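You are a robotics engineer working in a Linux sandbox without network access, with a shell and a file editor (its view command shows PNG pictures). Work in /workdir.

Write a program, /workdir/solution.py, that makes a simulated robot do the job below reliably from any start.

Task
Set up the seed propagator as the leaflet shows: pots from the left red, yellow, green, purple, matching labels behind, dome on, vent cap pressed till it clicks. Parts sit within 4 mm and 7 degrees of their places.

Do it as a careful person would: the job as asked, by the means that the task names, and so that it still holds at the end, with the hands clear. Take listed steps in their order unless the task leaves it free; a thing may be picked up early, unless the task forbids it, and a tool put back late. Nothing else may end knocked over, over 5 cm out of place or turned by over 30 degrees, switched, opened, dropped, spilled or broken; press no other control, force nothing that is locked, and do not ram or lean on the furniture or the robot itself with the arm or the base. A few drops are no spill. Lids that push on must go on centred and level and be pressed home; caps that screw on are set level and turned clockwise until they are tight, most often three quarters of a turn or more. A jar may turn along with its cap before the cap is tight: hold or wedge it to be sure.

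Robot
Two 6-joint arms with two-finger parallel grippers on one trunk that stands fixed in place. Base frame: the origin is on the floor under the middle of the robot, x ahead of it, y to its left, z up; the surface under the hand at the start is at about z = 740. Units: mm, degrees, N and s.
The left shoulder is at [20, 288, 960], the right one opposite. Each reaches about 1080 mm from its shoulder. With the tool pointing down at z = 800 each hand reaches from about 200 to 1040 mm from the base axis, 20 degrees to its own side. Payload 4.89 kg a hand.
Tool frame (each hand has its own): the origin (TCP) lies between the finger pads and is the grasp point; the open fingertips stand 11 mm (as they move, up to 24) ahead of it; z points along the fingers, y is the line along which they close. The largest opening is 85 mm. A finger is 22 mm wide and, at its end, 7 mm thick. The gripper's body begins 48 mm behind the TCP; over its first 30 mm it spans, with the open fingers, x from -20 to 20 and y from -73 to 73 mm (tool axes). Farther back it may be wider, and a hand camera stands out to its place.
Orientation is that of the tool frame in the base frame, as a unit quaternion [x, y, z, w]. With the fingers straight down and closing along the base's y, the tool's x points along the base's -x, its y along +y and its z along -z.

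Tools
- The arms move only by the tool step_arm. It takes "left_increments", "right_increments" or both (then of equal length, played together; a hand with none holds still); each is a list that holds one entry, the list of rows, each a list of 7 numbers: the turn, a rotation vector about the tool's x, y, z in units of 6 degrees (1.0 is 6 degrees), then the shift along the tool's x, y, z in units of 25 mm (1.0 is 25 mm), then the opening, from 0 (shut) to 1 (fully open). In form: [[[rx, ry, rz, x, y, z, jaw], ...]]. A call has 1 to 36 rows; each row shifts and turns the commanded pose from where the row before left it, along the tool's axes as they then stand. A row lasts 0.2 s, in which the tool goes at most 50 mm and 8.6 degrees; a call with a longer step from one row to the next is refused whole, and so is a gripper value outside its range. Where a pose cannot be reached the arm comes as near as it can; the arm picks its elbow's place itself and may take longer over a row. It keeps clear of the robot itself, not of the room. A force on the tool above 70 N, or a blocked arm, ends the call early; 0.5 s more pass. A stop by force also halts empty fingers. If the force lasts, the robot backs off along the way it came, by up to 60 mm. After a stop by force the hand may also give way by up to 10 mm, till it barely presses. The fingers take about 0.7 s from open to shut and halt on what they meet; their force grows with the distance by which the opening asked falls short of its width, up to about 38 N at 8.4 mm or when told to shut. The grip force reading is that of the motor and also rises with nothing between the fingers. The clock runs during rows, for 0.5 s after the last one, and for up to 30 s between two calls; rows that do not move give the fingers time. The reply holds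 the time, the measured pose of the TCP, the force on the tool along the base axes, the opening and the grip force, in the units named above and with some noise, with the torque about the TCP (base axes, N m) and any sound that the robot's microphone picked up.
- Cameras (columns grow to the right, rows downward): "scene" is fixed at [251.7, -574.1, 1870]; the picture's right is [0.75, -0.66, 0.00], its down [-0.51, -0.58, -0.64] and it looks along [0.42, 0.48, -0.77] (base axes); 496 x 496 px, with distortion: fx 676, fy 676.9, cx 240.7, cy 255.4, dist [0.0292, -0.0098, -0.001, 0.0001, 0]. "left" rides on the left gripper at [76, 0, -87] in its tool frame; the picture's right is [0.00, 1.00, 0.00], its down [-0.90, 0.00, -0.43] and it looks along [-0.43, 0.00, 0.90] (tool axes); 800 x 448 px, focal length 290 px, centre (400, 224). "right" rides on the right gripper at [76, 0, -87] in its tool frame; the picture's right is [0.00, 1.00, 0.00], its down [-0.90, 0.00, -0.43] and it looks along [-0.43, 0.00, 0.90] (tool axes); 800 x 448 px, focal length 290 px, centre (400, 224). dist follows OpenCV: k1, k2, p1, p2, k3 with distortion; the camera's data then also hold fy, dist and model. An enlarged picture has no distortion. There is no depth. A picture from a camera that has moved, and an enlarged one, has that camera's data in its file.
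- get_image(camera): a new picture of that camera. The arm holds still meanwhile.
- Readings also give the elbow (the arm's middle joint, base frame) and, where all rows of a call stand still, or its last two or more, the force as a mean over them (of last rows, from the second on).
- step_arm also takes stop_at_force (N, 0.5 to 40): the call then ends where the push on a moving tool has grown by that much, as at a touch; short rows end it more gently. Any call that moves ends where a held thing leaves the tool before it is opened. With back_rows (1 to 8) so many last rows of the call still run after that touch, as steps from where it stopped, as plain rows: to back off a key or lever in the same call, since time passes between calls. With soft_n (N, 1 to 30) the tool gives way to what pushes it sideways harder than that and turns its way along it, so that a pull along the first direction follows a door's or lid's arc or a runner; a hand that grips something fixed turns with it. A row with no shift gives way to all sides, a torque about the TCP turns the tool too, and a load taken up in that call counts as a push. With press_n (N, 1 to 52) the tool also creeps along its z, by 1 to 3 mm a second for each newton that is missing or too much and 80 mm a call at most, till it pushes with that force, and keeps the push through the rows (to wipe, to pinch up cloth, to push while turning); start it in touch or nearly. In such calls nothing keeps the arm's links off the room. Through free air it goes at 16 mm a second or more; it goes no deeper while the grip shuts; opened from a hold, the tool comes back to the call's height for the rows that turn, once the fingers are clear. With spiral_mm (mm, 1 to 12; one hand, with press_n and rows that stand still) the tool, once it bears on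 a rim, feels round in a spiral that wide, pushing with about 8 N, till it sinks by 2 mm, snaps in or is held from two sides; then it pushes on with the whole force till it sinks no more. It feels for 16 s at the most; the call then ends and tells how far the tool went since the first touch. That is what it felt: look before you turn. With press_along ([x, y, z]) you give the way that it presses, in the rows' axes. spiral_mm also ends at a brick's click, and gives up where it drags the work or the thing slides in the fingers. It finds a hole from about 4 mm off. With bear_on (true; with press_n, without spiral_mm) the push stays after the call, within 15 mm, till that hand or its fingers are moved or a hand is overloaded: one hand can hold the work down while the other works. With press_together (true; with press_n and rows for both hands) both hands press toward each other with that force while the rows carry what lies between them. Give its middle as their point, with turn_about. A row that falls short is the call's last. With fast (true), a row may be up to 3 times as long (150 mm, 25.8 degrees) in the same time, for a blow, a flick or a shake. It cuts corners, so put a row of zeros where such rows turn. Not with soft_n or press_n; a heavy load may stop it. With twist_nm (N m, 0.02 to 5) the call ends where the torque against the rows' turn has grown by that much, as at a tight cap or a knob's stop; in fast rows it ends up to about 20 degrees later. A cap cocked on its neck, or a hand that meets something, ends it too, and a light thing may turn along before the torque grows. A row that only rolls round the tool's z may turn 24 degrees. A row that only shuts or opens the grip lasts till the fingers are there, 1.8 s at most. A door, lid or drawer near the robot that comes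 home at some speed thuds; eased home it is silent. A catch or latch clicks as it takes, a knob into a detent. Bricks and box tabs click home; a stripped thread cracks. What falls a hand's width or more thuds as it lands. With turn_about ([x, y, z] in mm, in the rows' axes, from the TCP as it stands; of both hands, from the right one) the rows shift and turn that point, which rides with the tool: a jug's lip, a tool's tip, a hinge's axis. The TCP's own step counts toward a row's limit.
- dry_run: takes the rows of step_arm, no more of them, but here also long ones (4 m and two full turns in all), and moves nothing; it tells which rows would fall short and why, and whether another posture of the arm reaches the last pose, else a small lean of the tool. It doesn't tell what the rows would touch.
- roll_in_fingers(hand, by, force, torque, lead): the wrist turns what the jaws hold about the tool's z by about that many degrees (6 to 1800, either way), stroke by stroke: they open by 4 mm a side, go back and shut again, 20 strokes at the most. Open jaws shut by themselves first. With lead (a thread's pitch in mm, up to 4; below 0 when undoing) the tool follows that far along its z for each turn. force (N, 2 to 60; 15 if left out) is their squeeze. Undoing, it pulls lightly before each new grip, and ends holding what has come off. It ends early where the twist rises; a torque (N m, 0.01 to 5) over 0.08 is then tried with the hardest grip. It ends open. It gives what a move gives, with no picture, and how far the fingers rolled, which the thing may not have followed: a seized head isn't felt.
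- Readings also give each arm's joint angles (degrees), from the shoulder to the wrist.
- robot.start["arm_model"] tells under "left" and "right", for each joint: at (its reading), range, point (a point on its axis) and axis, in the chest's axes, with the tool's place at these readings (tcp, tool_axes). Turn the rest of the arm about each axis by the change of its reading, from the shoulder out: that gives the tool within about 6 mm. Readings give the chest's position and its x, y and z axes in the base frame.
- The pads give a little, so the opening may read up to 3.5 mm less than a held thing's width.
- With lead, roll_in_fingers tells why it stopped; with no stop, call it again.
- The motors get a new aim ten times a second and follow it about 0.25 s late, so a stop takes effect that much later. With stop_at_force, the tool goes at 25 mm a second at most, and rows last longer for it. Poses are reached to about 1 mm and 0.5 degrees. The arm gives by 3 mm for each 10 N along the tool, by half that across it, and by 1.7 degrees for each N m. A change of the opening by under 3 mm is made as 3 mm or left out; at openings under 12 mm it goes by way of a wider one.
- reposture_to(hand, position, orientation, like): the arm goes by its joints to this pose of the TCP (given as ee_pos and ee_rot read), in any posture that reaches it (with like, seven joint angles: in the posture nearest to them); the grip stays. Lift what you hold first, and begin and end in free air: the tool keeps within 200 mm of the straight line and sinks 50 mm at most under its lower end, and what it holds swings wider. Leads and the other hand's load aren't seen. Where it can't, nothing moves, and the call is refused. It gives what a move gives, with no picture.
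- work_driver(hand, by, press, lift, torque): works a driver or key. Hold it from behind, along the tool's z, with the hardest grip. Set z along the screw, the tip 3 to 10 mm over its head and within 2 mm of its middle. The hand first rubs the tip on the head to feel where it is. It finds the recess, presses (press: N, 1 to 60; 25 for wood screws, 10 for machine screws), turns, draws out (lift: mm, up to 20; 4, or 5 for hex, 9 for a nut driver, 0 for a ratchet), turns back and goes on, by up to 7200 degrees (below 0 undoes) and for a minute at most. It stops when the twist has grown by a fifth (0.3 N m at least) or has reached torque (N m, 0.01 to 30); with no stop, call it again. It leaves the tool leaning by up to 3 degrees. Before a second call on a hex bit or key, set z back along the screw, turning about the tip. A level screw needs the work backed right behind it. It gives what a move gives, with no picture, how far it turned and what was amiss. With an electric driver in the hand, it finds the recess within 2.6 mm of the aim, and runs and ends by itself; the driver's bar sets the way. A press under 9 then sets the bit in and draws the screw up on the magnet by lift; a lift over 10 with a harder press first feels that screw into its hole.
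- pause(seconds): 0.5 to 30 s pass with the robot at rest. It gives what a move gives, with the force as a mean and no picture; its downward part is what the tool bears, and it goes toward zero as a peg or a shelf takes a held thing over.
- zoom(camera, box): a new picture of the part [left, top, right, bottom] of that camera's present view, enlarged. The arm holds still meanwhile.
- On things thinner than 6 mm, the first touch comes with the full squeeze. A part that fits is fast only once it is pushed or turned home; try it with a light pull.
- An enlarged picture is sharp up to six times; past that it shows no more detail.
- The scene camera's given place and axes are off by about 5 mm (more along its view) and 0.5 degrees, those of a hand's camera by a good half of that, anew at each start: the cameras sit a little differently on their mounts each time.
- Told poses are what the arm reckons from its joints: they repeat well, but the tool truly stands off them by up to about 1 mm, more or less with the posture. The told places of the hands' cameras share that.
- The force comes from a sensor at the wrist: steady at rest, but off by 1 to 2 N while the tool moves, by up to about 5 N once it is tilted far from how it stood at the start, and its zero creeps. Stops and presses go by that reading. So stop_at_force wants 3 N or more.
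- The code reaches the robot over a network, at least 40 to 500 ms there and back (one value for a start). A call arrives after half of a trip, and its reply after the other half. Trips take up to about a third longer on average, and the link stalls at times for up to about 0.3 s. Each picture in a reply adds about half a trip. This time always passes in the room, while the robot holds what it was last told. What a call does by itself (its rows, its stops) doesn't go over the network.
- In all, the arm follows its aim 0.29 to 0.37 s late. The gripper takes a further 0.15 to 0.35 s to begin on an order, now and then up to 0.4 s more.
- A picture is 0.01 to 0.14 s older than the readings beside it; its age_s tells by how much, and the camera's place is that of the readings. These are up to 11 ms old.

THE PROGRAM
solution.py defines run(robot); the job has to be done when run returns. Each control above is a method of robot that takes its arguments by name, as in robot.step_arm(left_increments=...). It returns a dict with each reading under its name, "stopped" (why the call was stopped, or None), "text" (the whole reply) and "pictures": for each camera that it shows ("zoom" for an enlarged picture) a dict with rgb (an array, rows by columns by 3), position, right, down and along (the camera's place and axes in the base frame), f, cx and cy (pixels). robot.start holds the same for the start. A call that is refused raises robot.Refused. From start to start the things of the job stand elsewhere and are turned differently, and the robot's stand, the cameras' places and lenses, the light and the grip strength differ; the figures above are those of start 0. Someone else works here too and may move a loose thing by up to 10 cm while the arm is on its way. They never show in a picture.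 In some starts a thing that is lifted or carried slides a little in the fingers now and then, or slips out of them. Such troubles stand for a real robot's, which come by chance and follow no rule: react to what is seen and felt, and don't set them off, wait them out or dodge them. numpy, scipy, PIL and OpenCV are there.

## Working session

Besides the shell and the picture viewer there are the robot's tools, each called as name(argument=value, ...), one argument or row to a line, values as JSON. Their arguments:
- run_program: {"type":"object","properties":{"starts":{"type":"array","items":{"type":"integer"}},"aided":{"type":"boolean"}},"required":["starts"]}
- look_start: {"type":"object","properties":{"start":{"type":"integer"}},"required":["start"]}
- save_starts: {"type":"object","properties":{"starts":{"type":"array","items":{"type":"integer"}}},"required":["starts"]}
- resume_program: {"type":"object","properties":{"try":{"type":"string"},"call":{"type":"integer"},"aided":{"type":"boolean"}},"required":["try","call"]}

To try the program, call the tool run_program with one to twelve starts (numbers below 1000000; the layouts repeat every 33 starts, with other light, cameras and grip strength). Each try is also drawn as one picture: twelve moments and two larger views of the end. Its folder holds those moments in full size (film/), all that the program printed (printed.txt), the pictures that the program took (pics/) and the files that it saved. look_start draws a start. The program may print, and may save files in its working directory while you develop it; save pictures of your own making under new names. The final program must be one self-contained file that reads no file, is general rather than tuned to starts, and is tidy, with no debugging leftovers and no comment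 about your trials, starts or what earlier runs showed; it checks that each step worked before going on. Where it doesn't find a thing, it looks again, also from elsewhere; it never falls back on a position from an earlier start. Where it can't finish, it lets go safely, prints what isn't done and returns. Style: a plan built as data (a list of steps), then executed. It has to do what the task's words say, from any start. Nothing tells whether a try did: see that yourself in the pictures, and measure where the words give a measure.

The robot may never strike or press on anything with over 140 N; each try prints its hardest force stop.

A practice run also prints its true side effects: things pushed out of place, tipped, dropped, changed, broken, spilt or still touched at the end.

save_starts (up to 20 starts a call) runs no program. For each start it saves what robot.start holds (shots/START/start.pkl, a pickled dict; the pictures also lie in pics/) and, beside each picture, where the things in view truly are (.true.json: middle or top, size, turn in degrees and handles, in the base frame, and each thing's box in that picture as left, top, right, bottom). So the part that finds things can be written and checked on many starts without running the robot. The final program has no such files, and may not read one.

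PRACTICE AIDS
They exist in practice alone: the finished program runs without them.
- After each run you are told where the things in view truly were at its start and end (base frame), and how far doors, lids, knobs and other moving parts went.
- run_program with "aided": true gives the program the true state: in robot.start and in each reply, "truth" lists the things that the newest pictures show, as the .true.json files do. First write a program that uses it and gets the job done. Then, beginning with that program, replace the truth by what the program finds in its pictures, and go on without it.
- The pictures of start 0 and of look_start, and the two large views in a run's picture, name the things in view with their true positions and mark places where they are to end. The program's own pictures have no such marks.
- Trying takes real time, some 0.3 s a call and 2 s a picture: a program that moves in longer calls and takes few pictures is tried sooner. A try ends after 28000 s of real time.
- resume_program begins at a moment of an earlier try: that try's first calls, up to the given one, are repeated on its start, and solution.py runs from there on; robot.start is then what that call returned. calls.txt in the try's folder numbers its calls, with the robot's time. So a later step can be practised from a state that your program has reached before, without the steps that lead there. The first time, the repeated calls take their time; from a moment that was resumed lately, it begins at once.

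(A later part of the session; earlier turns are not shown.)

View /workdir/tmp/m.png

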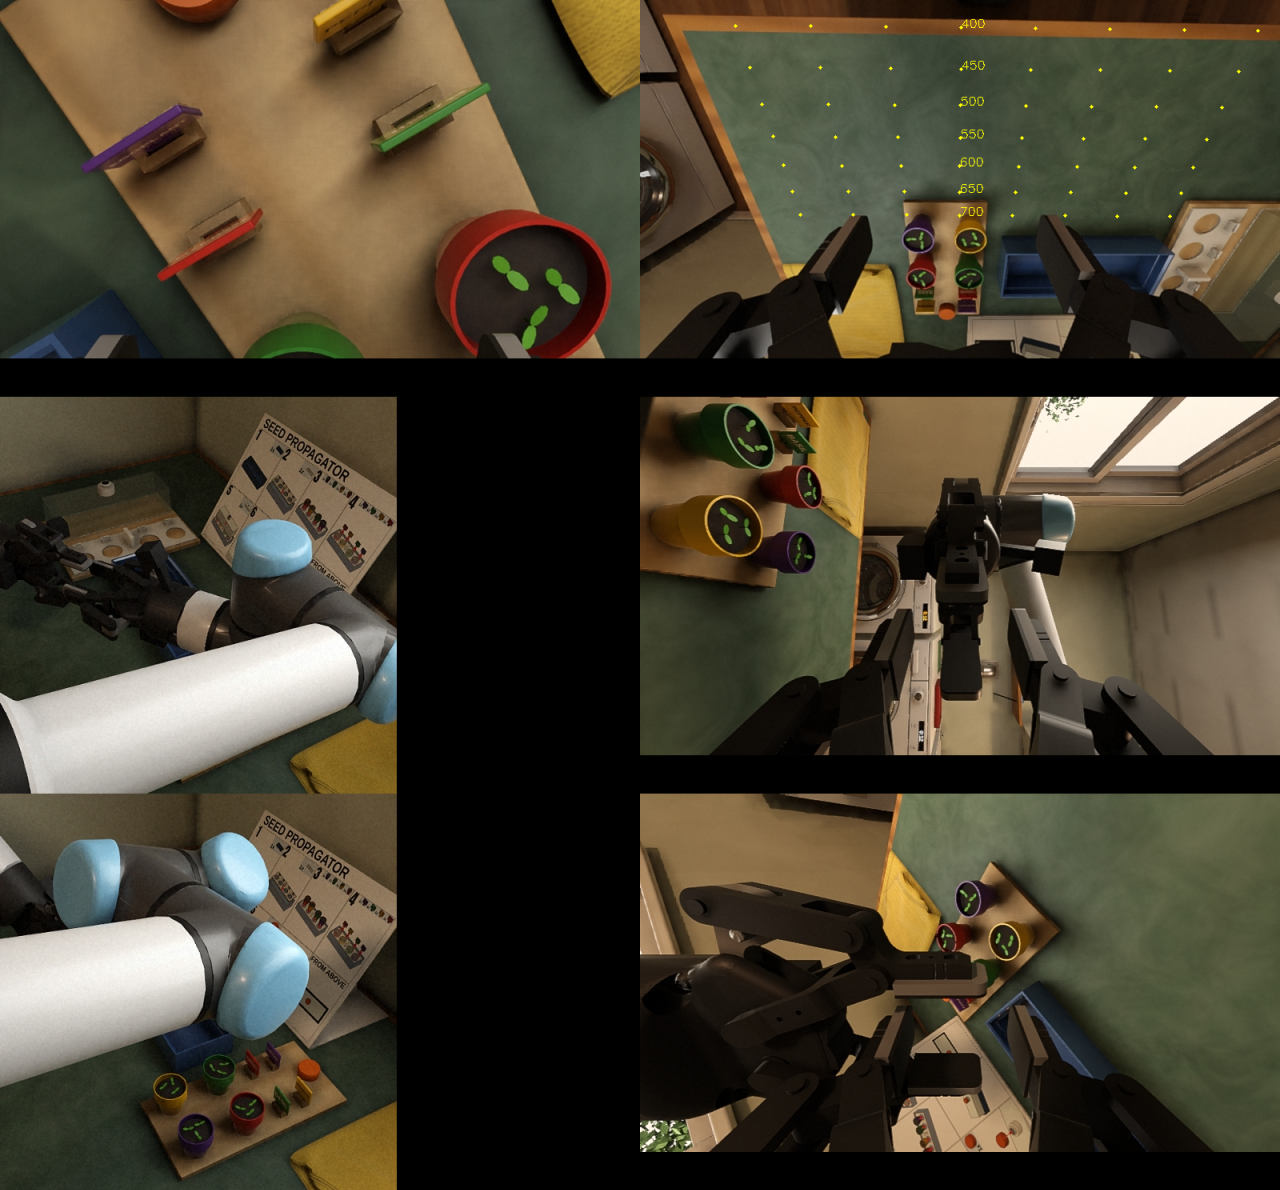

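```bash
cd /workdir && ls && wc -l src/*.py && cat build.sh && cat src/p1_geometry.py src/p2_parts.py
```

```text
ba.py
build.sh
ed.py
harness.py
lg.sh
lib0.py
m1.py
m2.py
m3.py
m4.py
m5.py
m6.py
meas.py
pics
runs
shots
solution.py
src
start0
stats.py
t_col.py
t_route.py
t_search.py
t_track.py
tmp
  103 src/dev.py
  159 src/p1_geometry.py
  145 src/p2_parts.py
  352 src/p3_vision.py
  161 src/p4_arm.py
  176 src/p5_bench.py
  228 src/p6_steps.py
   39 src/p7_plan.py
 1363 total
#!/bin/bash
cd /workdir
if [ "$1" = final ]; then cat src/p[1-7]_*.py > solution.py; else cat src/p[1-7]_*.py src/dev.py > solution.py; fi
python3 -c "import solution" && wc -l solution.py
"""Sets up the seed propagator: pot plate, pots, labels, dome and vent cap.

Each part is known by its shape and is found by fitting that shape to the edges in the
hand cameras' pictures. Lengths are in mm, angles in degrees and forces in N. A pose is
a 4 x 4 matrix in the base frame; a part's own frame sits in the middle of its underside.
"""
from dataclasses import dataclass, replace
from functools import lru_cache

import cv2
import numpy as np
from numpy.linalg import inv, norm
from scipy.ndimage import gaussian_filter1d
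from scipy.spatial.transform import Rotation


# ---------------------------------------------------------------- frames and solids

def frame(position=(0, 0, 0), yaw=0.0, pitch=0.0, roll=0.0):
    pose = np.eye(4)
    pose[:3, :3] = Rotation.from_euler("ZYX", [yaw, pitch, roll], degrees=True).as_matrix()
    pose[:3, 3] = position
    return pose


def nudge(change):
    """The pose(s) for a shift and a rotation vector, given as six numbers."""
    change = np.asarray(change, float)
    pose = np.tile(np.eye(4), change.shape[:-1] + (1, 1))
    pose[..., :3, :3] = Rotation.from_rotvec(change[..., 3:], degrees=True).as_matrix()
    pose[..., :3, 3] = change[..., :3]
    return pose


def raised(pose, height):
    return frame((0, 0, height)) @ pose


def carry(pose, points):
    return np.asarray(points, float) @ pose[:3, :3].T + pose[:3, 3]


def carry_edges(pose, edges):
    return np.hstack([carry(pose, edges[:, :3]), edges[:, 3:] @ pose[:3, :3].T])


def turn_between(a, b):
    """The rotation vector that takes pose a to pose b, in a's axes."""
    return Rotation.from_matrix(a[:3, :3].T @ b[:3, :3]).as_rotvec(degrees=True)


def heading(pose):
    return np.degrees(np.arctan2(pose[1, 0], pose[0, 0]))


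def slant(a, b=np.eye(4)):
    """The angle between the z axes of two poses."""
    return np.degrees(np.arccos(np.clip(a[:3, 2] @ b[:3, 2], -1, 1)))


def wrap(angle, period=360.0):
    return (angle + period / 2) % period - period / 2


@dataclass
class Solid:
    """A box or an upright cylinder in the frame of its owner."""
    centre: np.ndarray
    half: np.ndarray
    is_round: bool = False
    is_clear: bool = False

    def distance(self, points):
        offset = points - self.centre
        excess = np.abs(offset) - self.half
        if self.is_round:
            excess = np.c_[norm(offset[:, :2], axis=1) - self.half[0], excess[:, 2]]
        return norm(np.maximum(excess, 0), axis=1) + np.minimum(excess.max(axis=1), 0)

    def hides(self, eye, points):
        """Which of the points have this solid between them and the eye."""
        start, ray, half = eye - self.centre, points - eye + 1e-9, self.half - 0.3
        near, far = np.sort([(-half - start) / ray, (half - start) / ray], axis=0)
        if self.is_round:
            square = (ray[:, :2] ** 2).sum(axis=1)
            middle = -(ray[:, :2] @ start[:2]) / square
            chord = np.sqrt(np.maximum(
                middle ** 2 - (start[:2] @ start[:2] - half[0] ** 2) / square, 0))
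            near[:, 0], far[:, 0] = middle - chord, middle + chord
        enter, leave = near.max(axis=1), far.min(axis=1)
        return (enter < leave) & (leave > 0) & (enter < 1)

    def surface(self, spacing):
        axes = [np.linspace(-1, 1, int(np.ceil(2 * h / spacing)) + 1) for h in self.half]
        grid = np.stack(np.meshgrid(*axes), axis=-1).reshape(-1, 3)
        grid = grid[np.abs(grid).max(axis=1) == 1]
        if self.is_round:
            grid[:, :2] /= np.maximum(norm(grid[:, :2], axis=1, keepdims=True), 1)
        return self.centre + grid * self.half


def box(half_x, half_y, bottom, top, x=0.0, y=0.0, is_clear=False):
    return Solid(np.array([x, y, (bottom + top) / 2]),
                 np.array([half_x, half_y, (top - bottom) / 2]), is_clear=is_clear)


def cylinder(radius, bottom, top):
    return Solid(np.array([0, 0, (bottom + top) / 2]),
                 np.array([radius, radius, (top - bottom) / 2]), is_round=True)


def line(start, end, count):
    """Edge samples: each row is a point and the edge's direction there."""
    start, span = np.array(start, float), np.subtract(end, start)
    along = (np.arange(count)[:, None] + 0.7) / (count + 0.4)
    return np.hstack([start + along * span, np.tile(span / norm(span), (count, 1))])


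def rectangle(half_x, half_y, z, counts, x=0.0, y=0.0):
    return np.vstack(
        [line((x - half_x, y + s * half_y, z), (x + half_x, y + s * half_y, z), counts[0])
         for s in (-1, 1)]
        + [line((x + s * half_x, y - half_y, z), (x + s * half_x, y + half_y, z), counts[1])
           for s in (-1, 1)])


def circle(radius, z, count, x=0.0, y=0.0):
    angle = np.linspace(0, 2 * np.pi, count, endpoint=False)
    cos, sin, zero = np.cos(angle), np.sin(angle), np.zeros(count)
    return np.c_[x + radius * cos, y + radius * sin, z + zero, -sin, cos, zero]


def uprights(half_x, half_y, bottom, top, count):
    return np.vstack([line((sx * half_x, sy * half_y, bottom), (sx * half_x, sy * half_y, top), count)
                      for sx in (-1, 1) for sy in (-1, 1)])


def clearance(points, solids):
    """The least distance from the points to the (pose, solid) pairs, counted up to 30 mm."""
    least = 30.0
    for pose, solid in solids:
        local = carry(inv(pose), points)
        near = local[(np.abs(local - solid.centre) < solid.half + least).all(axis=1)]
        least = solid.distance(near).min(initial=least)
        if least <= 0:
            break
    return least


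def robust_fit(misfit, values, softness, trust):
    """Makes misfit(values) small, heeding outliers little; each value has a unit prior."""
    for _ in range(5):
        errors = misfit(values)
        slopes = np.array([misfit(values + 1e-3 * unit) - errors for unit in np.eye(len(values))]) / 1e-3
        weighted = slopes * trust / (1 + (errors / softness) ** 2)
        values = values - np.linalg.solve(weighted @ slopes.T + np.eye(len(values)),
                                          weighted @ errors + values)
    return values


# ---------------------------------------------------------------- the parts

@dataclass(eq=False)
class Grip:
    """Where a part is held: the jaws close along its x axis, between two heights."""
    width: float
    low: float
    high: float


@dataclass(eq=False)
class Shape:
    height: float
    symmetry: float            # the turn about z that leaves it the same; 0 for a round part
    cell: float                # the spacing of the grid on which it is searched for
    outline: np.ndarray        # a few edges that show from anywhere above
    edges: np.ndarray
    solids: list
    contour: np.ndarray = None    # rounded edges, which show only on the far side
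    skin: np.ndarray = None    # points that show its colour
    halo: np.ndarray = None    # points just beside it, which show another colour
    grip: Grip = None
    entry: float = 0.0         # how far it goes down into its seat
    tip: float = 0.3           # how far from level it may rest
    landmark: "Shape" = None   # a round feature by which it is found
    stand: Solid = None        # the holder that it stands in

    @property
    def radius(self):
        return norm(self.edges[:, :2], axis=1).max()


ROW = ("red", "yellow", "green", "purple")    # from the left
STATIONS = (-111.0, -45.0, 45.0, 111.0)       # their places along the plate
HOLE_Y, SOCKET_Y = -10.0, 31.0

TROUGH = Shape(
    height=52, symmetry=180, cell=6,
    outline=rectangle(150.5, 55.5, 52, (8, 4)),
    edges=np.vstack([rectangle(152, 57, 52, (40, 18)), rectangle(149, 54, 52, (20, 9)),
                     rectangle(146, 51, 49, (10, 5))]),
    solids=[box(152, 57, 0, 5)]
    + [box(152, 1.5, 0, 52, y=s * 55.5) for s in (-1, 1)]
    + [box(1.5, 57, 0, 52, x=s * 150.5) for s in (-1, 1)]
    + [box(152, 3, 0, 49, y=s * 54) for s in (-1, 1)]
    + [box(3, 57, 0, 49, x=s * 149) for s in (-1, 1)],
    skin=rectangle(149, 54, 50, (6, 3))[:, :3])

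PLATE = Shape(
    height=34, symmetry=360, cell=6,
    outline=np.vstack([rectangle(145, 50, 4, (3, 1))]
                      + [circle(23, 4, 5, x, HOLE_Y) for x in STATIONS]),
    edges=np.vstack([rectangle(145, 50, 4, (24, 9))]
                    + [circle(23, 4, 24, x, HOLE_Y) for x in STATIONS]
                    + [rectangle(10.4, 4.9, 16, (4, 2), x, SOCKET_Y) for x in STATIONS]
                    + [rectangle(7.3, 1.8, 14.5, (4, 1), x, SOCKET_Y) for x in STATIONS]),
    solids=[box(145, 50, 0, 4), box(5, 22, 4, 34)]
    + [box(10.4, 4.9, 4, 14.5, x, SOCKET_Y) for x in STATIONS],
    grip=Grip(width=10, low=9, high=34), entry=14, tip=1.5)

POT = Shape(
    height=53, symmetry=0, cell=3,
    outline=circle(25.2, 53, 16),
    edges=np.vstack([circle(26, 53, 40), circle(24.3, 53, 40), circle(26, 33, 24),
                     circle(18, 0, 20)]),
    solids=[cylinder(26, 33, 52), cylinder(20.5, 16, 33), cylinder(18.6, 0, 16)],
    skin=np.vstack([circle(25.2, 52, 7), circle(25.2, 48, 9)])[:, :3],
    grip=Grip(width=52, low=37, high=53), entry=33)

LABEL = Shape(
    height=43, symmetry=180, cell=3,
    outline=np.vstack([line((-19, 0, z), (19, 0, z), 4) for z in (15, 43)]
                      + [line((x, 0, 15), (x, 0, 43), 3) for x in (-19, 19)]),
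    edges=np.vstack([rectangle(19, 1.2, 42.8, (14, 1)), uprights(19, 0.8, 15, 43, 7),
                     rectangle(6, 1.2, 15.1, (6, 0), x=-13), rectangle(6, 1.2, 15.1, (6, 0), x=13),
                     uprights(7, 1.5, 3, 15, 5), line((-4, 0, -0.3), (4, 0, -0.3), 8)]
                    + [line((4 * s, 0, 0), (7 * s, 0, 3), 3) for s in (-1, 1)]),
    solids=[box(19, 1.3, 15.1, 42.8), box(7, 1.5, 3, 15)],
    skin=np.array([(x, 0, z) for x in (-15, -5, 5, 15) for z in (20, 39)], float),
    halo=np.array([(-26, 0, 24), (-26, 0, 38), (26, 0, 24), (26, 0, 38),
                   (-10, 0, 56), (10, 0, 56), (-15, 0, 6), (15, 0, 6)], float),
    grip=Grip(width=38, low=21, high=43), entry=15, tip=0.5, stand=box(12, 6, 0, 13))

KNOB = Shape(
    height=93, symmetry=0, cell=3,
    outline=np.vstack([circle(8.9, 93.3, 10), circle(19, 86, 10)]),
    edges=np.vstack([circle(8.9, 93.3, 36), circle(19, 86, 40), circle(19, 68, 28)]),
    solids=[cylinder(19, 68, 86), cylinder(12.4, 86, 92)], tip=4)

DOME = Shape(
    height=93, symmetry=180, cell=3,
    outline=KNOB.outline,
    edges=np.vstack([KNOB.edges, rectangle(144.3, 49.4, 0, (24, 8)),
                     rectangle(142.4, 47.2, 0.7, (24, 8))]),
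    solids=KNOB.solids + [box(144.5, 49.5, 0, 68, is_clear=True)],
    grip=Grip(width=38, low=71, high=86), entry=10, tip=4, landmark=KNOB)

CAP = Shape(
    height=16, symmetry=0, cell=3,
    outline=circle(18.2, 16, 16),
    edges=np.vstack([circle(17.65, 16.3, 48), circle(19, 0, 40)]), contour=circle(19, 14.5, 48),
    solids=[cylinder(18.9, 0, 14.4), cylinder(17.9, 14, 16.5)],
    skin=np.vstack([circle(13, 16, 8), circle(4, 16, 2)])[:, :3], halo=circle(28, 8, 8)[:, :3],
    grip=Grip(width=38, low=2.5, high=16), entry=7)

# A colour is its hue, the spread of that hue, and the least saturation.
COLOURS = {"red": (0, 16, 0.45), "orange": (20, 11, 0.66), "yellow": (42, 14, 0.70),
           "green": (102, 36, 0.45), "blue": (218, 30, 0.18), "purple": (296, 42, 0.32)}


@dataclass(eq=False)
class Part:
    name: str
    shape: Shape
    colour: str = None
    parent: "Part" = None
    seat: np.ndarray = None    # its place, in its parent's frame
    pose: np.ndarray = None
    is_seated: bool = False
    is_held: bool = False
    is_astray: bool = False    # it has left the pose that is noted for it

    @property
    def middle(self):
        return carry(self.pose, (0, 0, self.shape.height / 2))

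    @property
    def place(self):
        return self.parent.pose @ self.seat

    def placed_solids(self):
        return [(self.pose, solid) for solid in self.shape.solids]


def parts_list():
    trough = Part("trough", TROUGH, "blue", is_seated=True)
    plate = Part("plate", PLATE, None, trough, frame((0, 0, 38)))
    dome = Part("dome", DOME, None, plate, frame((0, 0, 4)))
    parts = [trough, plate, dome, Part("cap", CAP, "orange", dome, frame((0, 0, 86)))]
    for colour, x in zip(ROW, STATIONS):
        parts += [Part(f"{colour} pot", POT, colour, plate, frame((x, HOLE_Y, -29))),
                  Part(f"{colour} label", LABEL, colour, plate, frame((x, SOCKET_Y, 1)))]
    return {part.name: part for part in parts}
```

```bash
cd /workdir && cat src/p3_vision.py
```

```text
# ---------------------------------------------------------------- seeing

EDGE_BINS = 8
RANDOM = np.random.default_rng(0)


class View:
    """A picture with the pose of its camera, and the maps that are derived from it."""

    def __init__(self, picture, mount, blinds):
        axes = np.array([picture["right"], picture["down"], picture["along"]], float).T
        self.told = np.eye(4)
        self.told[:3, :3] = Rotation.from_matrix(axes).as_matrix()
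        self.told[:3, 3] = picture["position"]
        self.camera = self.told @ mount
        self.blinds = blinds
        self.focal = float(picture["f"])
        self.centre = np.array([picture["cx"], picture["cy"]], float) - 0.5
        rgb = np.asarray(picture["rgb"], np.float32)
        self.size = np.array(rgb.shape[1::-1])
        self.smooth = cv2.GaussianBlur(rgb, (0, 0), 0.8)
        self.hsv = cv2.cvtColor(self.smooth, cv2.COLOR_RGB2HSV)
        self.directed = self._directed_edges(rgb)
        self._maps = {}

    @staticmethod
    def _directed_edges(rgb):
        """How clearly an edge runs through each pixel, for each direction, from 0 to 1."""
        level = np.log(cv2.GaussianBlur(rgb, (0, 0), 1.0) + 16)
        gx = cv2.Sobel(level, cv2.CV_32F, 1, 0, scale=1 / 8)
        gy = cv2.Sobel(level, cv2.CV_32F, 0, 1, scale=1 / 8)
        xx, xy, yy = (gx * gx).mean(axis=2), (gx * gy).mean(axis=2), (gy * gy).mean(axis=2)
        maps = []
        for angle in np.arange(EDGE_BINS) * np.pi / EDGE_BINS:
            cos, sin = float(np.cos(angle)), float(np.sin(angle))
            along = cos * cos * xx + 2 * cos * sin * xy + sin * sin * yy
            across = np.sqrt(np.maximum(xx + yy - 4 * along, 0))
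            maps.append(across / (across + 0.035))
        return maps

    def edge_maps(self, slack):
        """The edge maps, widened by `slack` pixels; clutter of all directions counts less."""
        if slack not in self._maps:
            maps = np.array([widened(m, slack) for m in self.directed])
            self._maps[slack] = maps - 0.5 * maps.min(axis=0)
        return self._maps[slack]

    def colour_map(self, colour, slack):
        if (colour, slack) not in self._maps:
            hue, spread, saturation = COLOURS[colour]
            likeness = np.exp(-0.5 * (wrap(self.hsv[..., 0] - hue) / spread) ** 4)
            likeness *= np.clip((self.hsv[..., 1] - saturation) / 0.2 + 0.5, 0, 1)
            likeness *= np.clip(self.hsv[..., 2] / 15 - 0.7, 0, 1)
            self._maps[colour, slack] = widened(likeness, slack)
        return self._maps[colour, slack]

    def project(self, points, camera=None):
        camera = self.camera if camera is None else camera
        local = (points - camera[:3, 3]) @ camera[:3, :3]
        return self.centre + self.focal * local[:, :2] / np.maximum(local[:, 2:], 1)

    def ground(self, pixels, height):
        """Where the rays through these pixels meet a level plane."""
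        rays = np.c_[(pixels - self.centre) / self.focal, np.ones(len(pixels))] @ self.camera[:3, :3].T
        drop = np.maximum(-rays[:, 2:], 0.3)
        return self.camera[:3, 3] + rays * (self.camera[2, 3] - height) / drop

    def scale(self, point):
        """Pixels per mm at a point."""
        return self.focal / max((point - self.camera[:3, 3]) @ self.camera[:3, 2], 30)

    def shows(self, points, solids):
        pixels = self.project(points)
        seen = ((pixels > 5) & (pixels < self.size - 6)).all(axis=1)
        return seen & self.faces(points, self.blinds + solids)

    def faces(self, points, solids):
        """Which of the points none of the solids hides."""
        free = np.ones(len(points), bool)
        for pose, solid in solids:
            if not solid.is_clear:
                back = inv(pose)
                free &= ~solid.hides(carry(back, self.camera[:3, 3]), carry(back, points))
        return free

    def _look_up(self, maps, points, poses, directions=None):
        """The mean of the map's values at the points, for each of many poses."""
        local = (inv(self.camera) @ poses).astype(np.float32)
        place = local[:, :3, :3] @ points.T.astype(np.float32) + local[:, :3, 3:]
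        depth = np.maximum(place[:, 2], 1)
        x, y = place[:, 0] / depth, place[:, 1] / depth
        column = (x * self.focal + float(self.centre[0] + 0.5)).astype(np.int32)
        row = (y * self.focal + float(self.centre[1] + 0.5)).astype(np.int32)
        inside = (column > 0) & (column < self.size[0]) & (row > 0) & (row < self.size[1])
        index = (row * int(self.size[0]) + column) * inside
        if directions is not None:
            way = local[:, :3, :3] @ directions.T.astype(np.float32)
            angle = np.arctan2(way[:, 1] - y * way[:, 2], way[:, 0] - x * way[:, 2])
            bins = (angle * (EDGE_BINS / np.pi) + EDGE_BINS + 0.5).astype(np.int32) % EDGE_BINS
            index = index + bins * int(self.size.prod())
        return (maps.ravel()[index] * inside).mean(axis=1)

    def colour_match(self, part, skin, poses, slack):
        if part.colour is None or len(skin) == 0:
            return np.ones(len(poses))
        match = self._look_up(self.colour_map(part.colour, slack), skin, poses)
        if part.shape.halo is not None:
            match *= 1 - 0.8 * self._look_up(self.colour_map(part.colour, 0), part.shape.halo, poses)
        return match

    def match(self, part, edges, skin, poses, slack):
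        """How well the picture bears out each of the poses."""
        strength = self._look_up(self.edge_maps(slack), edges[:, :3], poses, edges[:, 3:])
        return strength * np.clip(self.colour_match(part, skin, poses, slack) / 0.65, 0.2, 1)

    def profiles(self, edges, steps):
        """The colours across each edge sample, with its pixel and its normal."""
        pixels = self.project(edges[:, :3])
        along = self.project(edges[:, :3] + 0.1 * edges[:, 3:]) - pixels
        along /= norm(along, axis=1, keepdims=True) + 1e-9
        normal = np.c_[-along[:, 1], along[:, 0]]
        profile = 0
        for aside in (-2, -1, 0, 1, 2):
            at = ((pixels + aside * along)[:, None] + steps[:, None] * normal[:, None]).astype(np.float32)
            profile = profile + cv2.remap(self.smooth, at[..., 0], at[..., 1], cv2.INTER_LINEAR,
                                          borderMode=cv2.BORDER_REPLICATE) / 5
        return profile, pixels, normal

    def nearest_edges(self, edges, reach):
        """Finds the picture's edge beside each sample: (found, its pixel, its normal)."""
        steps = np.arange(-reach - 1, reach + 1.01, 0.5)
        profile, pixels, normal = self.profiles(edges, steps)
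        slope = norm(profile[:, 2:] - profile[:, :-2], axis=2)
        before, peak, after, steps = slope[:, :-2], slope[:, 1:-1], slope[:, 2:], steps[2:-2]
        merit = np.sqrt(peak) * np.exp(-0.5 * (steps / reach) ** 2)
        merit *= (peak >= before) & (peak >= after) & (peak > 2.5)
        best = np.arange(len(edges)), merit.argmax(axis=1)
        bend = np.minimum(before[best] - 2 * peak[best] + after[best], -1e-6)
        offset = steps[best[1]] + np.clip(0.25 * (before[best] - after[best]) / bend, -0.5, 0.5)
        return merit[best] > 0, pixels + normal * offset[:, None], normal


def widened(image, slack):
    if slack == 0:
        return image
    disc = cv2.getStructuringElement(cv2.MORPH_ELLIPSE, (2 * slack + 1, 2 * slack + 1))
    return cv2.GaussianBlur(cv2.dilate(image, disc), (0, 0), 0.4 * slack)


@dataclass
class Freedom:
    """How far a part may be from where it is thought to be, along and about the axes of `pivot`."""
    pivot: np.ndarray
    spread: np.ndarray

    def moved(self, pose, amounts):
        return self.pivot @ nudge(amounts * self.spread) @ inv(self.pivot) @ pose


def resting(part, shift, rise, turn, tip=None):
    """The freedom of a part that stands on something."""
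    tip = part.shape.tip if tip is None else tip
    pivot = frame(carry(part.pose, part.shape.outline[:, :3].mean(axis=0)))
    return Freedom(pivot, np.array([shift, shift, rise, tip, tip, turn * bool(part.shape.symmetry)]))


@dataclass
class Sighting:
    pose: np.ndarray
    share: float = 0.0      # of the part's edges, the share that is in view
    support: float = 0.0    # of those, the share that the picture bears out
    colour: float = 0.0
    merit: float = 0.0

    @property
    def rank(self):
        return self.merit * self.support * self.share ** 0.5

    @property
    def is_sure(self):
        return self.support > 0.5 and self.colour > 0.4 and self.merit > 0.15


def exposed(view, part, pose):
    """The part's edges that face the camera, in the part's frame."""
    shape = part.shape
    own = [(pose, solid) for solid in shape.solids]
    if shape.stand is not None and not part.is_held and slant(pose) < 10:
        own.append((pose, shape.stand))
    edges = shape.edges
    if shape.contour is not None:
        to_eye = carry(inv(pose), view.camera[:3, 3]) - shape.contour[:, :3]
        edges = np.vstack([edges, shape.contour[(to_eye * shape.contour[:, :3])[:, :2].sum(axis=1) < 0]])
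    return edges[view.faces(carry(pose, edges[:, :3]), own)]


def in_view(view, part, pose, others):
    """The part's edges and skin points that the camera can see, in the part's frame."""
    edges = exposed(view, part, pose)
    skin = np.zeros((0, 3)) if part.shape.skin is None else part.shape.skin
    seen = view.shows(carry(pose, np.vstack([edges[:, :3], skin])), others)
    return edges[seen[:len(edges)]], skin[seen[len(edges):]]


def misfits(view, camera, edges, pose, pixels, normals):
    return ((view.project(carry(pose, edges[:, :3]), camera) - pixels) * normals).sum(axis=1)


def paired(view, edges, pose, reach):
    found, pixels, normals = view.nearest_edges(carry_edges(pose, edges), reach)
    return edges[found], pixels[found], normals[found]


def appraise(view, part, pose, others):
    edges, skin = in_view(view, part, pose, others)
    if len(edges) < 15:
        return Sighting(pose)
    kept, pixels, normals = paired(view, edges, pose, 2.5)
    tolerance = max(0.9, 0.25 * view.scale(pose[:3, 3]))
    close = np.abs(misfits(view, view.camera, kept, pose, pixels, normals)) < tolerance
    return Sighting(pose, len(edges) / len(exposed(view, part, pose)), close.sum() / len(edges),
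                    view.colour_match(part, skin, pose[None], 1)[0],
                    view.match(part, edges, skin, pose[None], 0)[0])


def polish(view, part, amounts, freedom, others):
    """Fits the part's edges to the picture's, to a fraction of a pixel."""
    for reach in (3.5, 2.5, 2.0):
        pose = freedom.moved(part.pose, amounts)
        edges, _ = in_view(view, part, pose, others)
        if len(edges) < 15:
            break
        edges, pixels, normals = paired(view, edges, pose, reach)
        amounts = robust_fit(
            lambda trial: misfits(view, view.camera, edges, freedom.moved(part.pose, trial), pixels, normals),
            amounts, softness=reach / 4, trust=100 / (len(edges) + 100))
    return appraise(view, part, freedom.moved(part.pose, amounts), others)


def likely_moves(view, part, centre, freedom, others):
    """Lets many random poses slide onto the picture's edges, and gives the best few."""
    pose = freedom.moved(part.pose, centre)
    edges, skin = in_view(view, part, pose, others)
    if len(edges) < 15:
        return [centre]
    _, pixels, normals = view.profiles(carry_edges(pose, edges), np.zeros(1))
    slopes = 10 * np.array([misfits(view, view.camera, edges, freedom.moved(part.pose, centre + step),
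                                    pixels, normals) for step in 0.1 * np.eye(6)])
    reach = int(min(3 * norm(slopes, axis=0).max() + 6, 90))
    profile = view.profiles(carry_edges(pose, edges), np.arange(-reach, reach + 1.0))[0]
    contrast = (np.gradient(np.log(profile + 16), axis=1) ** 2).mean(axis=2)
    peaks = (contrast >= np.roll(contrast, 1, axis=1)) & (contrast >= np.roll(contrast, -1, axis=1))
    strength = peaks * contrast / (contrast + 0.025 ** 2)
    give = inv(0.6 * slopes @ slopes.T + 4 * np.eye(6))
    trials = np.vstack([centre, RANDOM.normal(size=(500, 6))])
    for blur in (4, 3, 2, 1.5, 1.2):
        pull = blur ** 2 * np.gradient(np.log(gaussian_filter1d(strength, blur, axis=1) + 0.04 / blur), axis=1)
        for _ in range(4):
            index = np.clip(np.rint((trials - centre) @ slopes).astype(int) + reach, 0, 2 * reach)
            trials += (pull[np.arange(len(edges)), index] @ slopes.T - 4 * trials) @ give
    merits = view.match(part, edges, skin, freedom.moved(part.pose, trials), 0) - 0.002 * (trials ** 2).sum(axis=1)
    best = []
    for _ in range(2):
        best.append(trials[merits.argmax()])
        merits[np.abs((trials - best[-1]) @ slopes).mean(axis=1) < 1] = -np.inf
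    return best


def track(view, part, freedom, others):
    """Finds a part near the pose that it is thought to have."""
    first = likely_moves(view, part, np.zeros(6), freedom, others)[0]
    starts = [np.zeros(6), first, *likely_moves(view, part, first, freedom, others)]
    fits = [(polish(view, part, start, freedom, others), 1 + 0.01 * start @ start) for start in starts]
    return max(fits, key=lambda fit: fit[0].rank / fit[1])[0]


def best_of(view, part, poses, slack, rise, others):
    """Follows up the few most likely of many poses, and gives the best sighting."""
    shape = part.shape
    merits = view.match(part, shape.edges, shape.skin, poses, slack)
    fits = []
    while len(poses) and len(fits) < 4:
        guess = replace(part, pose=poses[merits.argmax()])
        turn = np.degrees(shape.cell / shape.radius)
        fits.append(track(view, guess, resting(guess, shape.cell, rise, turn), others))
        apart = norm((poses - guess.pose)[:, :3] @ (shape.radius, 0, 0, 1), axis=1) > 12
        poses, merits = poses[apart], merits[apart]
    return max(fits, key=lambda fit: fit.rank, default=Sighting(np.eye(4)))


def search(view, part, posture, others, rise):
    """Looks all over the picture for a part that lies like `posture`, give or take `rise`."""
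    shape = part.shape
    if shape.landmark is not None:
        return search_by_landmark(view, part, posture, others, rise + 2)
    height = carry(posture, shape.outline[:, :3])[:, 2].mean()
    corners = view.ground(np.array([(0, 0), (0, 1), (1, 0), (1, 1)]) * view.size, height)
    spans = [np.arange(low, high, shape.cell)
             for low, high in zip(corners.min(axis=0)[:2], corners.max(axis=0)[:2])]
    places = np.stack(np.meshgrid(*spans, [0.0]), axis=-1).reshape(-1, 3)
    places = places[view.shows(places + (0, 0, height), others)]
    slack = int(round(0.7 * shape.cell * view.scale(corners.mean(axis=0))))
    period = shape.symmetry if slant(posture) < 1 else 360
    poses = []
    for yaw in np.arange(0, max(period, 1), np.degrees(1.3 * shape.cell / shape.radius)):
        trials = np.tile(frame(yaw=yaw) @ posture, (len(places), 1, 1))
        trials[:, :3, 3] += places
        if part.colour is not None:
            trials = trials[view.colour_match(part, shape.skin, trials, slack) > 0.4]
        merit = view.match(part, shape.outline, shape.skin, trials, slack)
        poses.append(trials[np.argsort(-merit)[:60]])
    return best_of(view, part, np.concatenate(poses), slack, rise, others)


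def search_by_landmark(view, part, posture, others, rise):
    """Finds the part's round landmark, then tries all headings and small tilts about it."""
    landmark = search(view, replace(part, shape=part.shape.landmark), posture, others, rise)
    if not landmark.is_sure:
        return Sighting(posture)
    centre = part.shape.outline[:, :3].mean(axis=0)
    tips = np.linspace(-2, 2, 9) * part.shape.tip
    turns = np.stack(np.meshgrid(np.arange(0, 180, 1.5), tips, tips), axis=-1).reshape(-1, 3)
    poses = np.tile(frame(carry(landmark.pose, centre)), (len(turns), 1, 1))
    poses[:, :3, :3] = Rotation.from_euler("ZYX", turns, degrees=True).as_matrix()
    slack = int(round(1.5 * view.scale(landmark.pose[:3, 3])))
    return best_of(view, part, poses @ frame(-centre), slack, rise, others)


def fit_mount(sights, parts):
    """Finds how a camera truly sits on its hand, from (view, part, edges, pose) of many views.

    Returns the correction to the camera's told pose, the parts' poses and the typical misfit.
    """
    freedoms = [resting(part, 10, 10, 5) for part in parts]
    mount_spread = np.array([5, 5, 8, 0.6, 0.6, 0.6])
    pairs = [(view, part, paired(view, edges, pose, 2.0)) for view, part, edges, pose in sights]

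    def unpack(values):
        return nudge(values[:6] * mount_spread), {
            part: freedom.moved(part.pose, amounts)
            for part, freedom, amounts in zip(parts, freedoms, values[6:].reshape(-1, 6))}

    def misfit(values):
        mount, poses = unpack(values)
        return np.concatenate([misfits(view, view.told @ mount, edges, poses[part], pixels, normals)
                               for view, part, (edges, pixels, normals) in pairs])

    values = np.zeros(6 + 6 * len(parts))
    for softness in (20.0, 2.0, 0.5):
        values = robust_fit(misfit, values, softness, trust=1.0)
    return *unpack(values), np.quantile(np.abs(misfit(values)), 0.7)
```

```bash
cd /workdir && cat src/p4_arm.py
```

```text
# ---------------------------------------------------------------- the arms

DOWN = frame(pitch=180)    # fingers straight down, closing along y, the camera toward the robot
LENS = frame((76, 0, -87), pitch=-25.45) @ frame(yaw=90)    # the camera in the tool's frame
PICTURE, FOCAL = np.array([800, 448]), 290.0
FULL_OPENING = 85.0
TABLE = 740.0


class Trouble(Exception):
    """A step didn't go as it should; it may be tried again."""


def fingertip(opening):
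    """How far the fingertips stand ahead of the TCP."""
    return float(np.interp(opening, (0, 17, 42, 59, 85), (24, 23.6, 21.7, 18.5, 10.5)))


def finger_solids(opening):
    tip = fingertip(opening)
    sections = ((11, 7, 0, 6), (11, 13, 6, 40), (20, 31, 40, 65))
    return [box(half_width, thickness / 2, tip - end, tip - start, y=side * (opening + thickness) / 2)
            for half_width, thickness, start, end in sections for side in (-1, 1)]


@lru_cache(maxsize=None)
def hand_surface(opening):
    body = [box(20, 73, -95, -48), cylinder(40, -240, -78),
            box(18, 30, -120, -79, x=80), box(11, 30, -119, -77, x=-39)]
    return np.vstack([solid.surface(4) for solid in finger_solids(opening)[:4]]
                     + [solid.surface(12) for solid in finger_solids(opening)[4:] + body])


def pointing(position, yaw=0.0, lean=0.0):
    """A tool pose whose fingers point down and lean toward the direction `yaw`."""
    return frame(position, yaw, -lean) @ DOWN


def viewpoint(target, distance, yaw=0.0, lean=0.0, above=10.0):
    """The tool pose from which the camera sees the target some degrees above the picture's middle."""
    tool = pointing((0, 0, 0), yaw, lean)
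    return frame(target - carry(tool @ LENS @ frame(roll=above), (0, 0, distance))) @ tool


class Arm:
    def __init__(self, robot, side):
        self.robot, self.side = robot, side
        self.sign = 1 if side == "left" else -1
        self.shoulder = np.add(robot.start["chest position"], robot.start["arm_model"][side]["point"][0])
        self.mount, self.is_calibrated = np.eye(4), False
        self.jaws = FULL_OPENING
        self.load = self.hold = None    # the part in the fingers, and its pose in the tool's frame
        self.usual_hold = None          # that pose as it was grasped, or after its last slide
        self._read(robot.start)

    def _read(self, reply):
        self.pose = frame(reply[f"{self.side}_ee_pos"])
        self.pose[:3, :3] = Rotation.from_quat(reply[f"{self.side}_ee_rot"]).as_matrix()
        self.opening = reply[f"{self.side}_width"]
        if self.load is not None:
            self.load.pose = self.pose @ self.hold

    def posture(self, pose):
        """Where the forearm ends, seen from the shoulder, and the last joint's angle at a pose."""
        wrist = pose[:3, 3] - 242 * pose[:3, 2] - self.shoulder
        bearing = np.arctan2(wrist[1], wrist[0]) + self.sign * np.arcsin(134 / norm(wrist[:2]))
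        across = np.array([-np.sin(bearing), np.cos(bearing), 0])
        link = np.cross(pose[:3, 2], across)
        link /= norm(link)
        return (wrist - 100 * link + 134 * self.sign * across,
                np.degrees(np.arctan2(-link @ pose[:3, 1], -link @ pose[:3, 0])))

    def reaches(self, pose):
        """Whether the arm gets there without raising its forearm out beside the robot."""
        forearm, roll = self.posture(pose)
        return norm(forearm) < 802 and abs(roll) < 160 and (forearm[2] < 225 or self.sign * forearm[1] < 45)

    def between(self, start, goal, shares):
        """Poses on the straight way, turning so that the last joint stays within its range."""
        swing = Rotation.align_vectors([goal[:3, 2]], [start[:3, 2]])[0].as_rotvec(degrees=True)
        twist = turn_between(nudge([0, 0, 0, *swing]) @ start, goal)[2]
        needed = self.posture(start)[1] - self.posture(goal)[1]
        twist = needed + wrap(twist - needed)
        poses = np.array([nudge([0, 0, 0, *share * swing]) @ start @ frame(yaw=share * twist)
                          for share in shares])
        poses[:, :3, 3] = start[:3, 3] + np.outer(shares, goal[:3, 3] - start[:3, 3])
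        return poses

    def _path(self, waypoints, pace, is_eased):
        poses = (self.pose,) + waypoints
        return [row for a, b in zip(poses, poses[1:]) for row in self._rows(a, b, pace, is_eased)]

    def _rows(self, start, goal, pace, is_eased):
        sweep = 20 * norm(turn_between(*self.between(start, goal, (0.45, 0.5))))
        count = int(max(norm(goal[:3, 3] - start[:3, 3]) / pace, sweep / 7.5)) + 1
        steps = np.r_[0.3, 0.7, np.ones(count - 1), 0.7, 0.3] if is_eased and count > 1 else np.ones(count)
        poses = self.between(start, goal, np.r_[0, np.cumsum(steps)] / steps.sum())
        return [[*turn_between(a, b) / 6, *(inv(a) @ b)[:3, 3] / 25, self.jaws / FULL_OPENING]
                for a, b in zip(poses, poses[1:])]

    def _play(self, rows, **options):
        for first in range(0, len(rows), 36):
            chunk = np.array(rows[first:first + 36], float).tolist()
            reply = self.robot.step_arm(**{f"{self.side}_increments": [chunk]}, **options)
            self._read(reply)
            if self.load is not None and (self.opening < self.load.shape.grip.width - 6
                                          or "left the tool" in (reply["stopped"] or "")):
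                lost, self.load = self.load, None
                lost.is_held, lost.is_astray = False, True
                raise Trouble(f"the {lost.name} slipped out of the fingers")
            if reply["stopped"]:
                break
        return reply

    def _stand(self, count, **options):
        return self._play([[0, 0, 0, 0, 0, 0, self.jaws / FULL_OPENING]] * count, **options)

    def move(self, *waypoints, pace=40.0):
        reply = self._play(self._path(waypoints, pace, True))
        if reply["stopped"]:
            raise Trouble(f"the {self.side} arm was stopped: {reply['stopped']}")

    def feel(self, *waypoints, force=6.0, pace=2.0):
        """Creeps along until the hand meets something; tells whether it did."""
        return bool(self._play(self._path(waypoints, pace, False), stop_at_force=force)["stopped"])

    def press(self, force):
        """Pushes straight down; tells whether something clicked."""
        reply = self._stand(10, press_n=force, press_along=(-self.pose[2, :3]).tolist())
        return any(sound in str(reply.get("heard")) for sound in ("snap", "click"))

    def set_jaws(self, opening):
        self.jaws = float(np.clip(opening, 0, FULL_OPENING))
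        self._stand(1)

    def take(self, part):
        """Shuts the jaws on a part, which centres it between them."""
        width = part.shape.grip.width
        self.set_jaws(width - 9)
        if not -5 < self.opening - width < 2.5:
            raise Trouble(f"the jaws shut to {self.opening:.0f} mm on the {part.name}")
        self.load, self.hold = part, inv(self.pose) @ part.pose
        self.hold[1, 3] -= carry(self.hold, (0, 0, part.shape.grip.low))[1]
        self.usual_hold, part.is_held = self.hold, True

    def release(self, opening):
        self.load.is_held, self.load = False, None
        self.set_jaws(opening)

    def look(self, points):
        """An enlarged picture that takes in the points, as far as the camera's view allows."""
        local = carry(inv(self.pose @ LENS), points)
        pixels = np.clip(PICTURE / 2 + FOCAL * local[:, :2] / np.maximum(local[:, 2:], 20), 0, PICTURE)
        size = PICTURE * np.clip((np.ptp(pixels, axis=0) / PICTURE).max(), 0.3, 1)
        corner = np.clip((pixels.min(axis=0) + pixels.max(axis=0) - size) / 2, 0, PICTURE - size)
        reply = self.robot.zoom(camera=self.side, box=np.r_[corner, corner + size].astype(int).tolist())
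        margin = (1, -0.3 if self.load is None else 1.3, 1)
        fingers = [(self.pose, replace(solid, half=solid.half + margin)) for solid in finger_solids(self.opening)]
        return View(reply["pictures"]["zoom"], self.mount, fingers)
```

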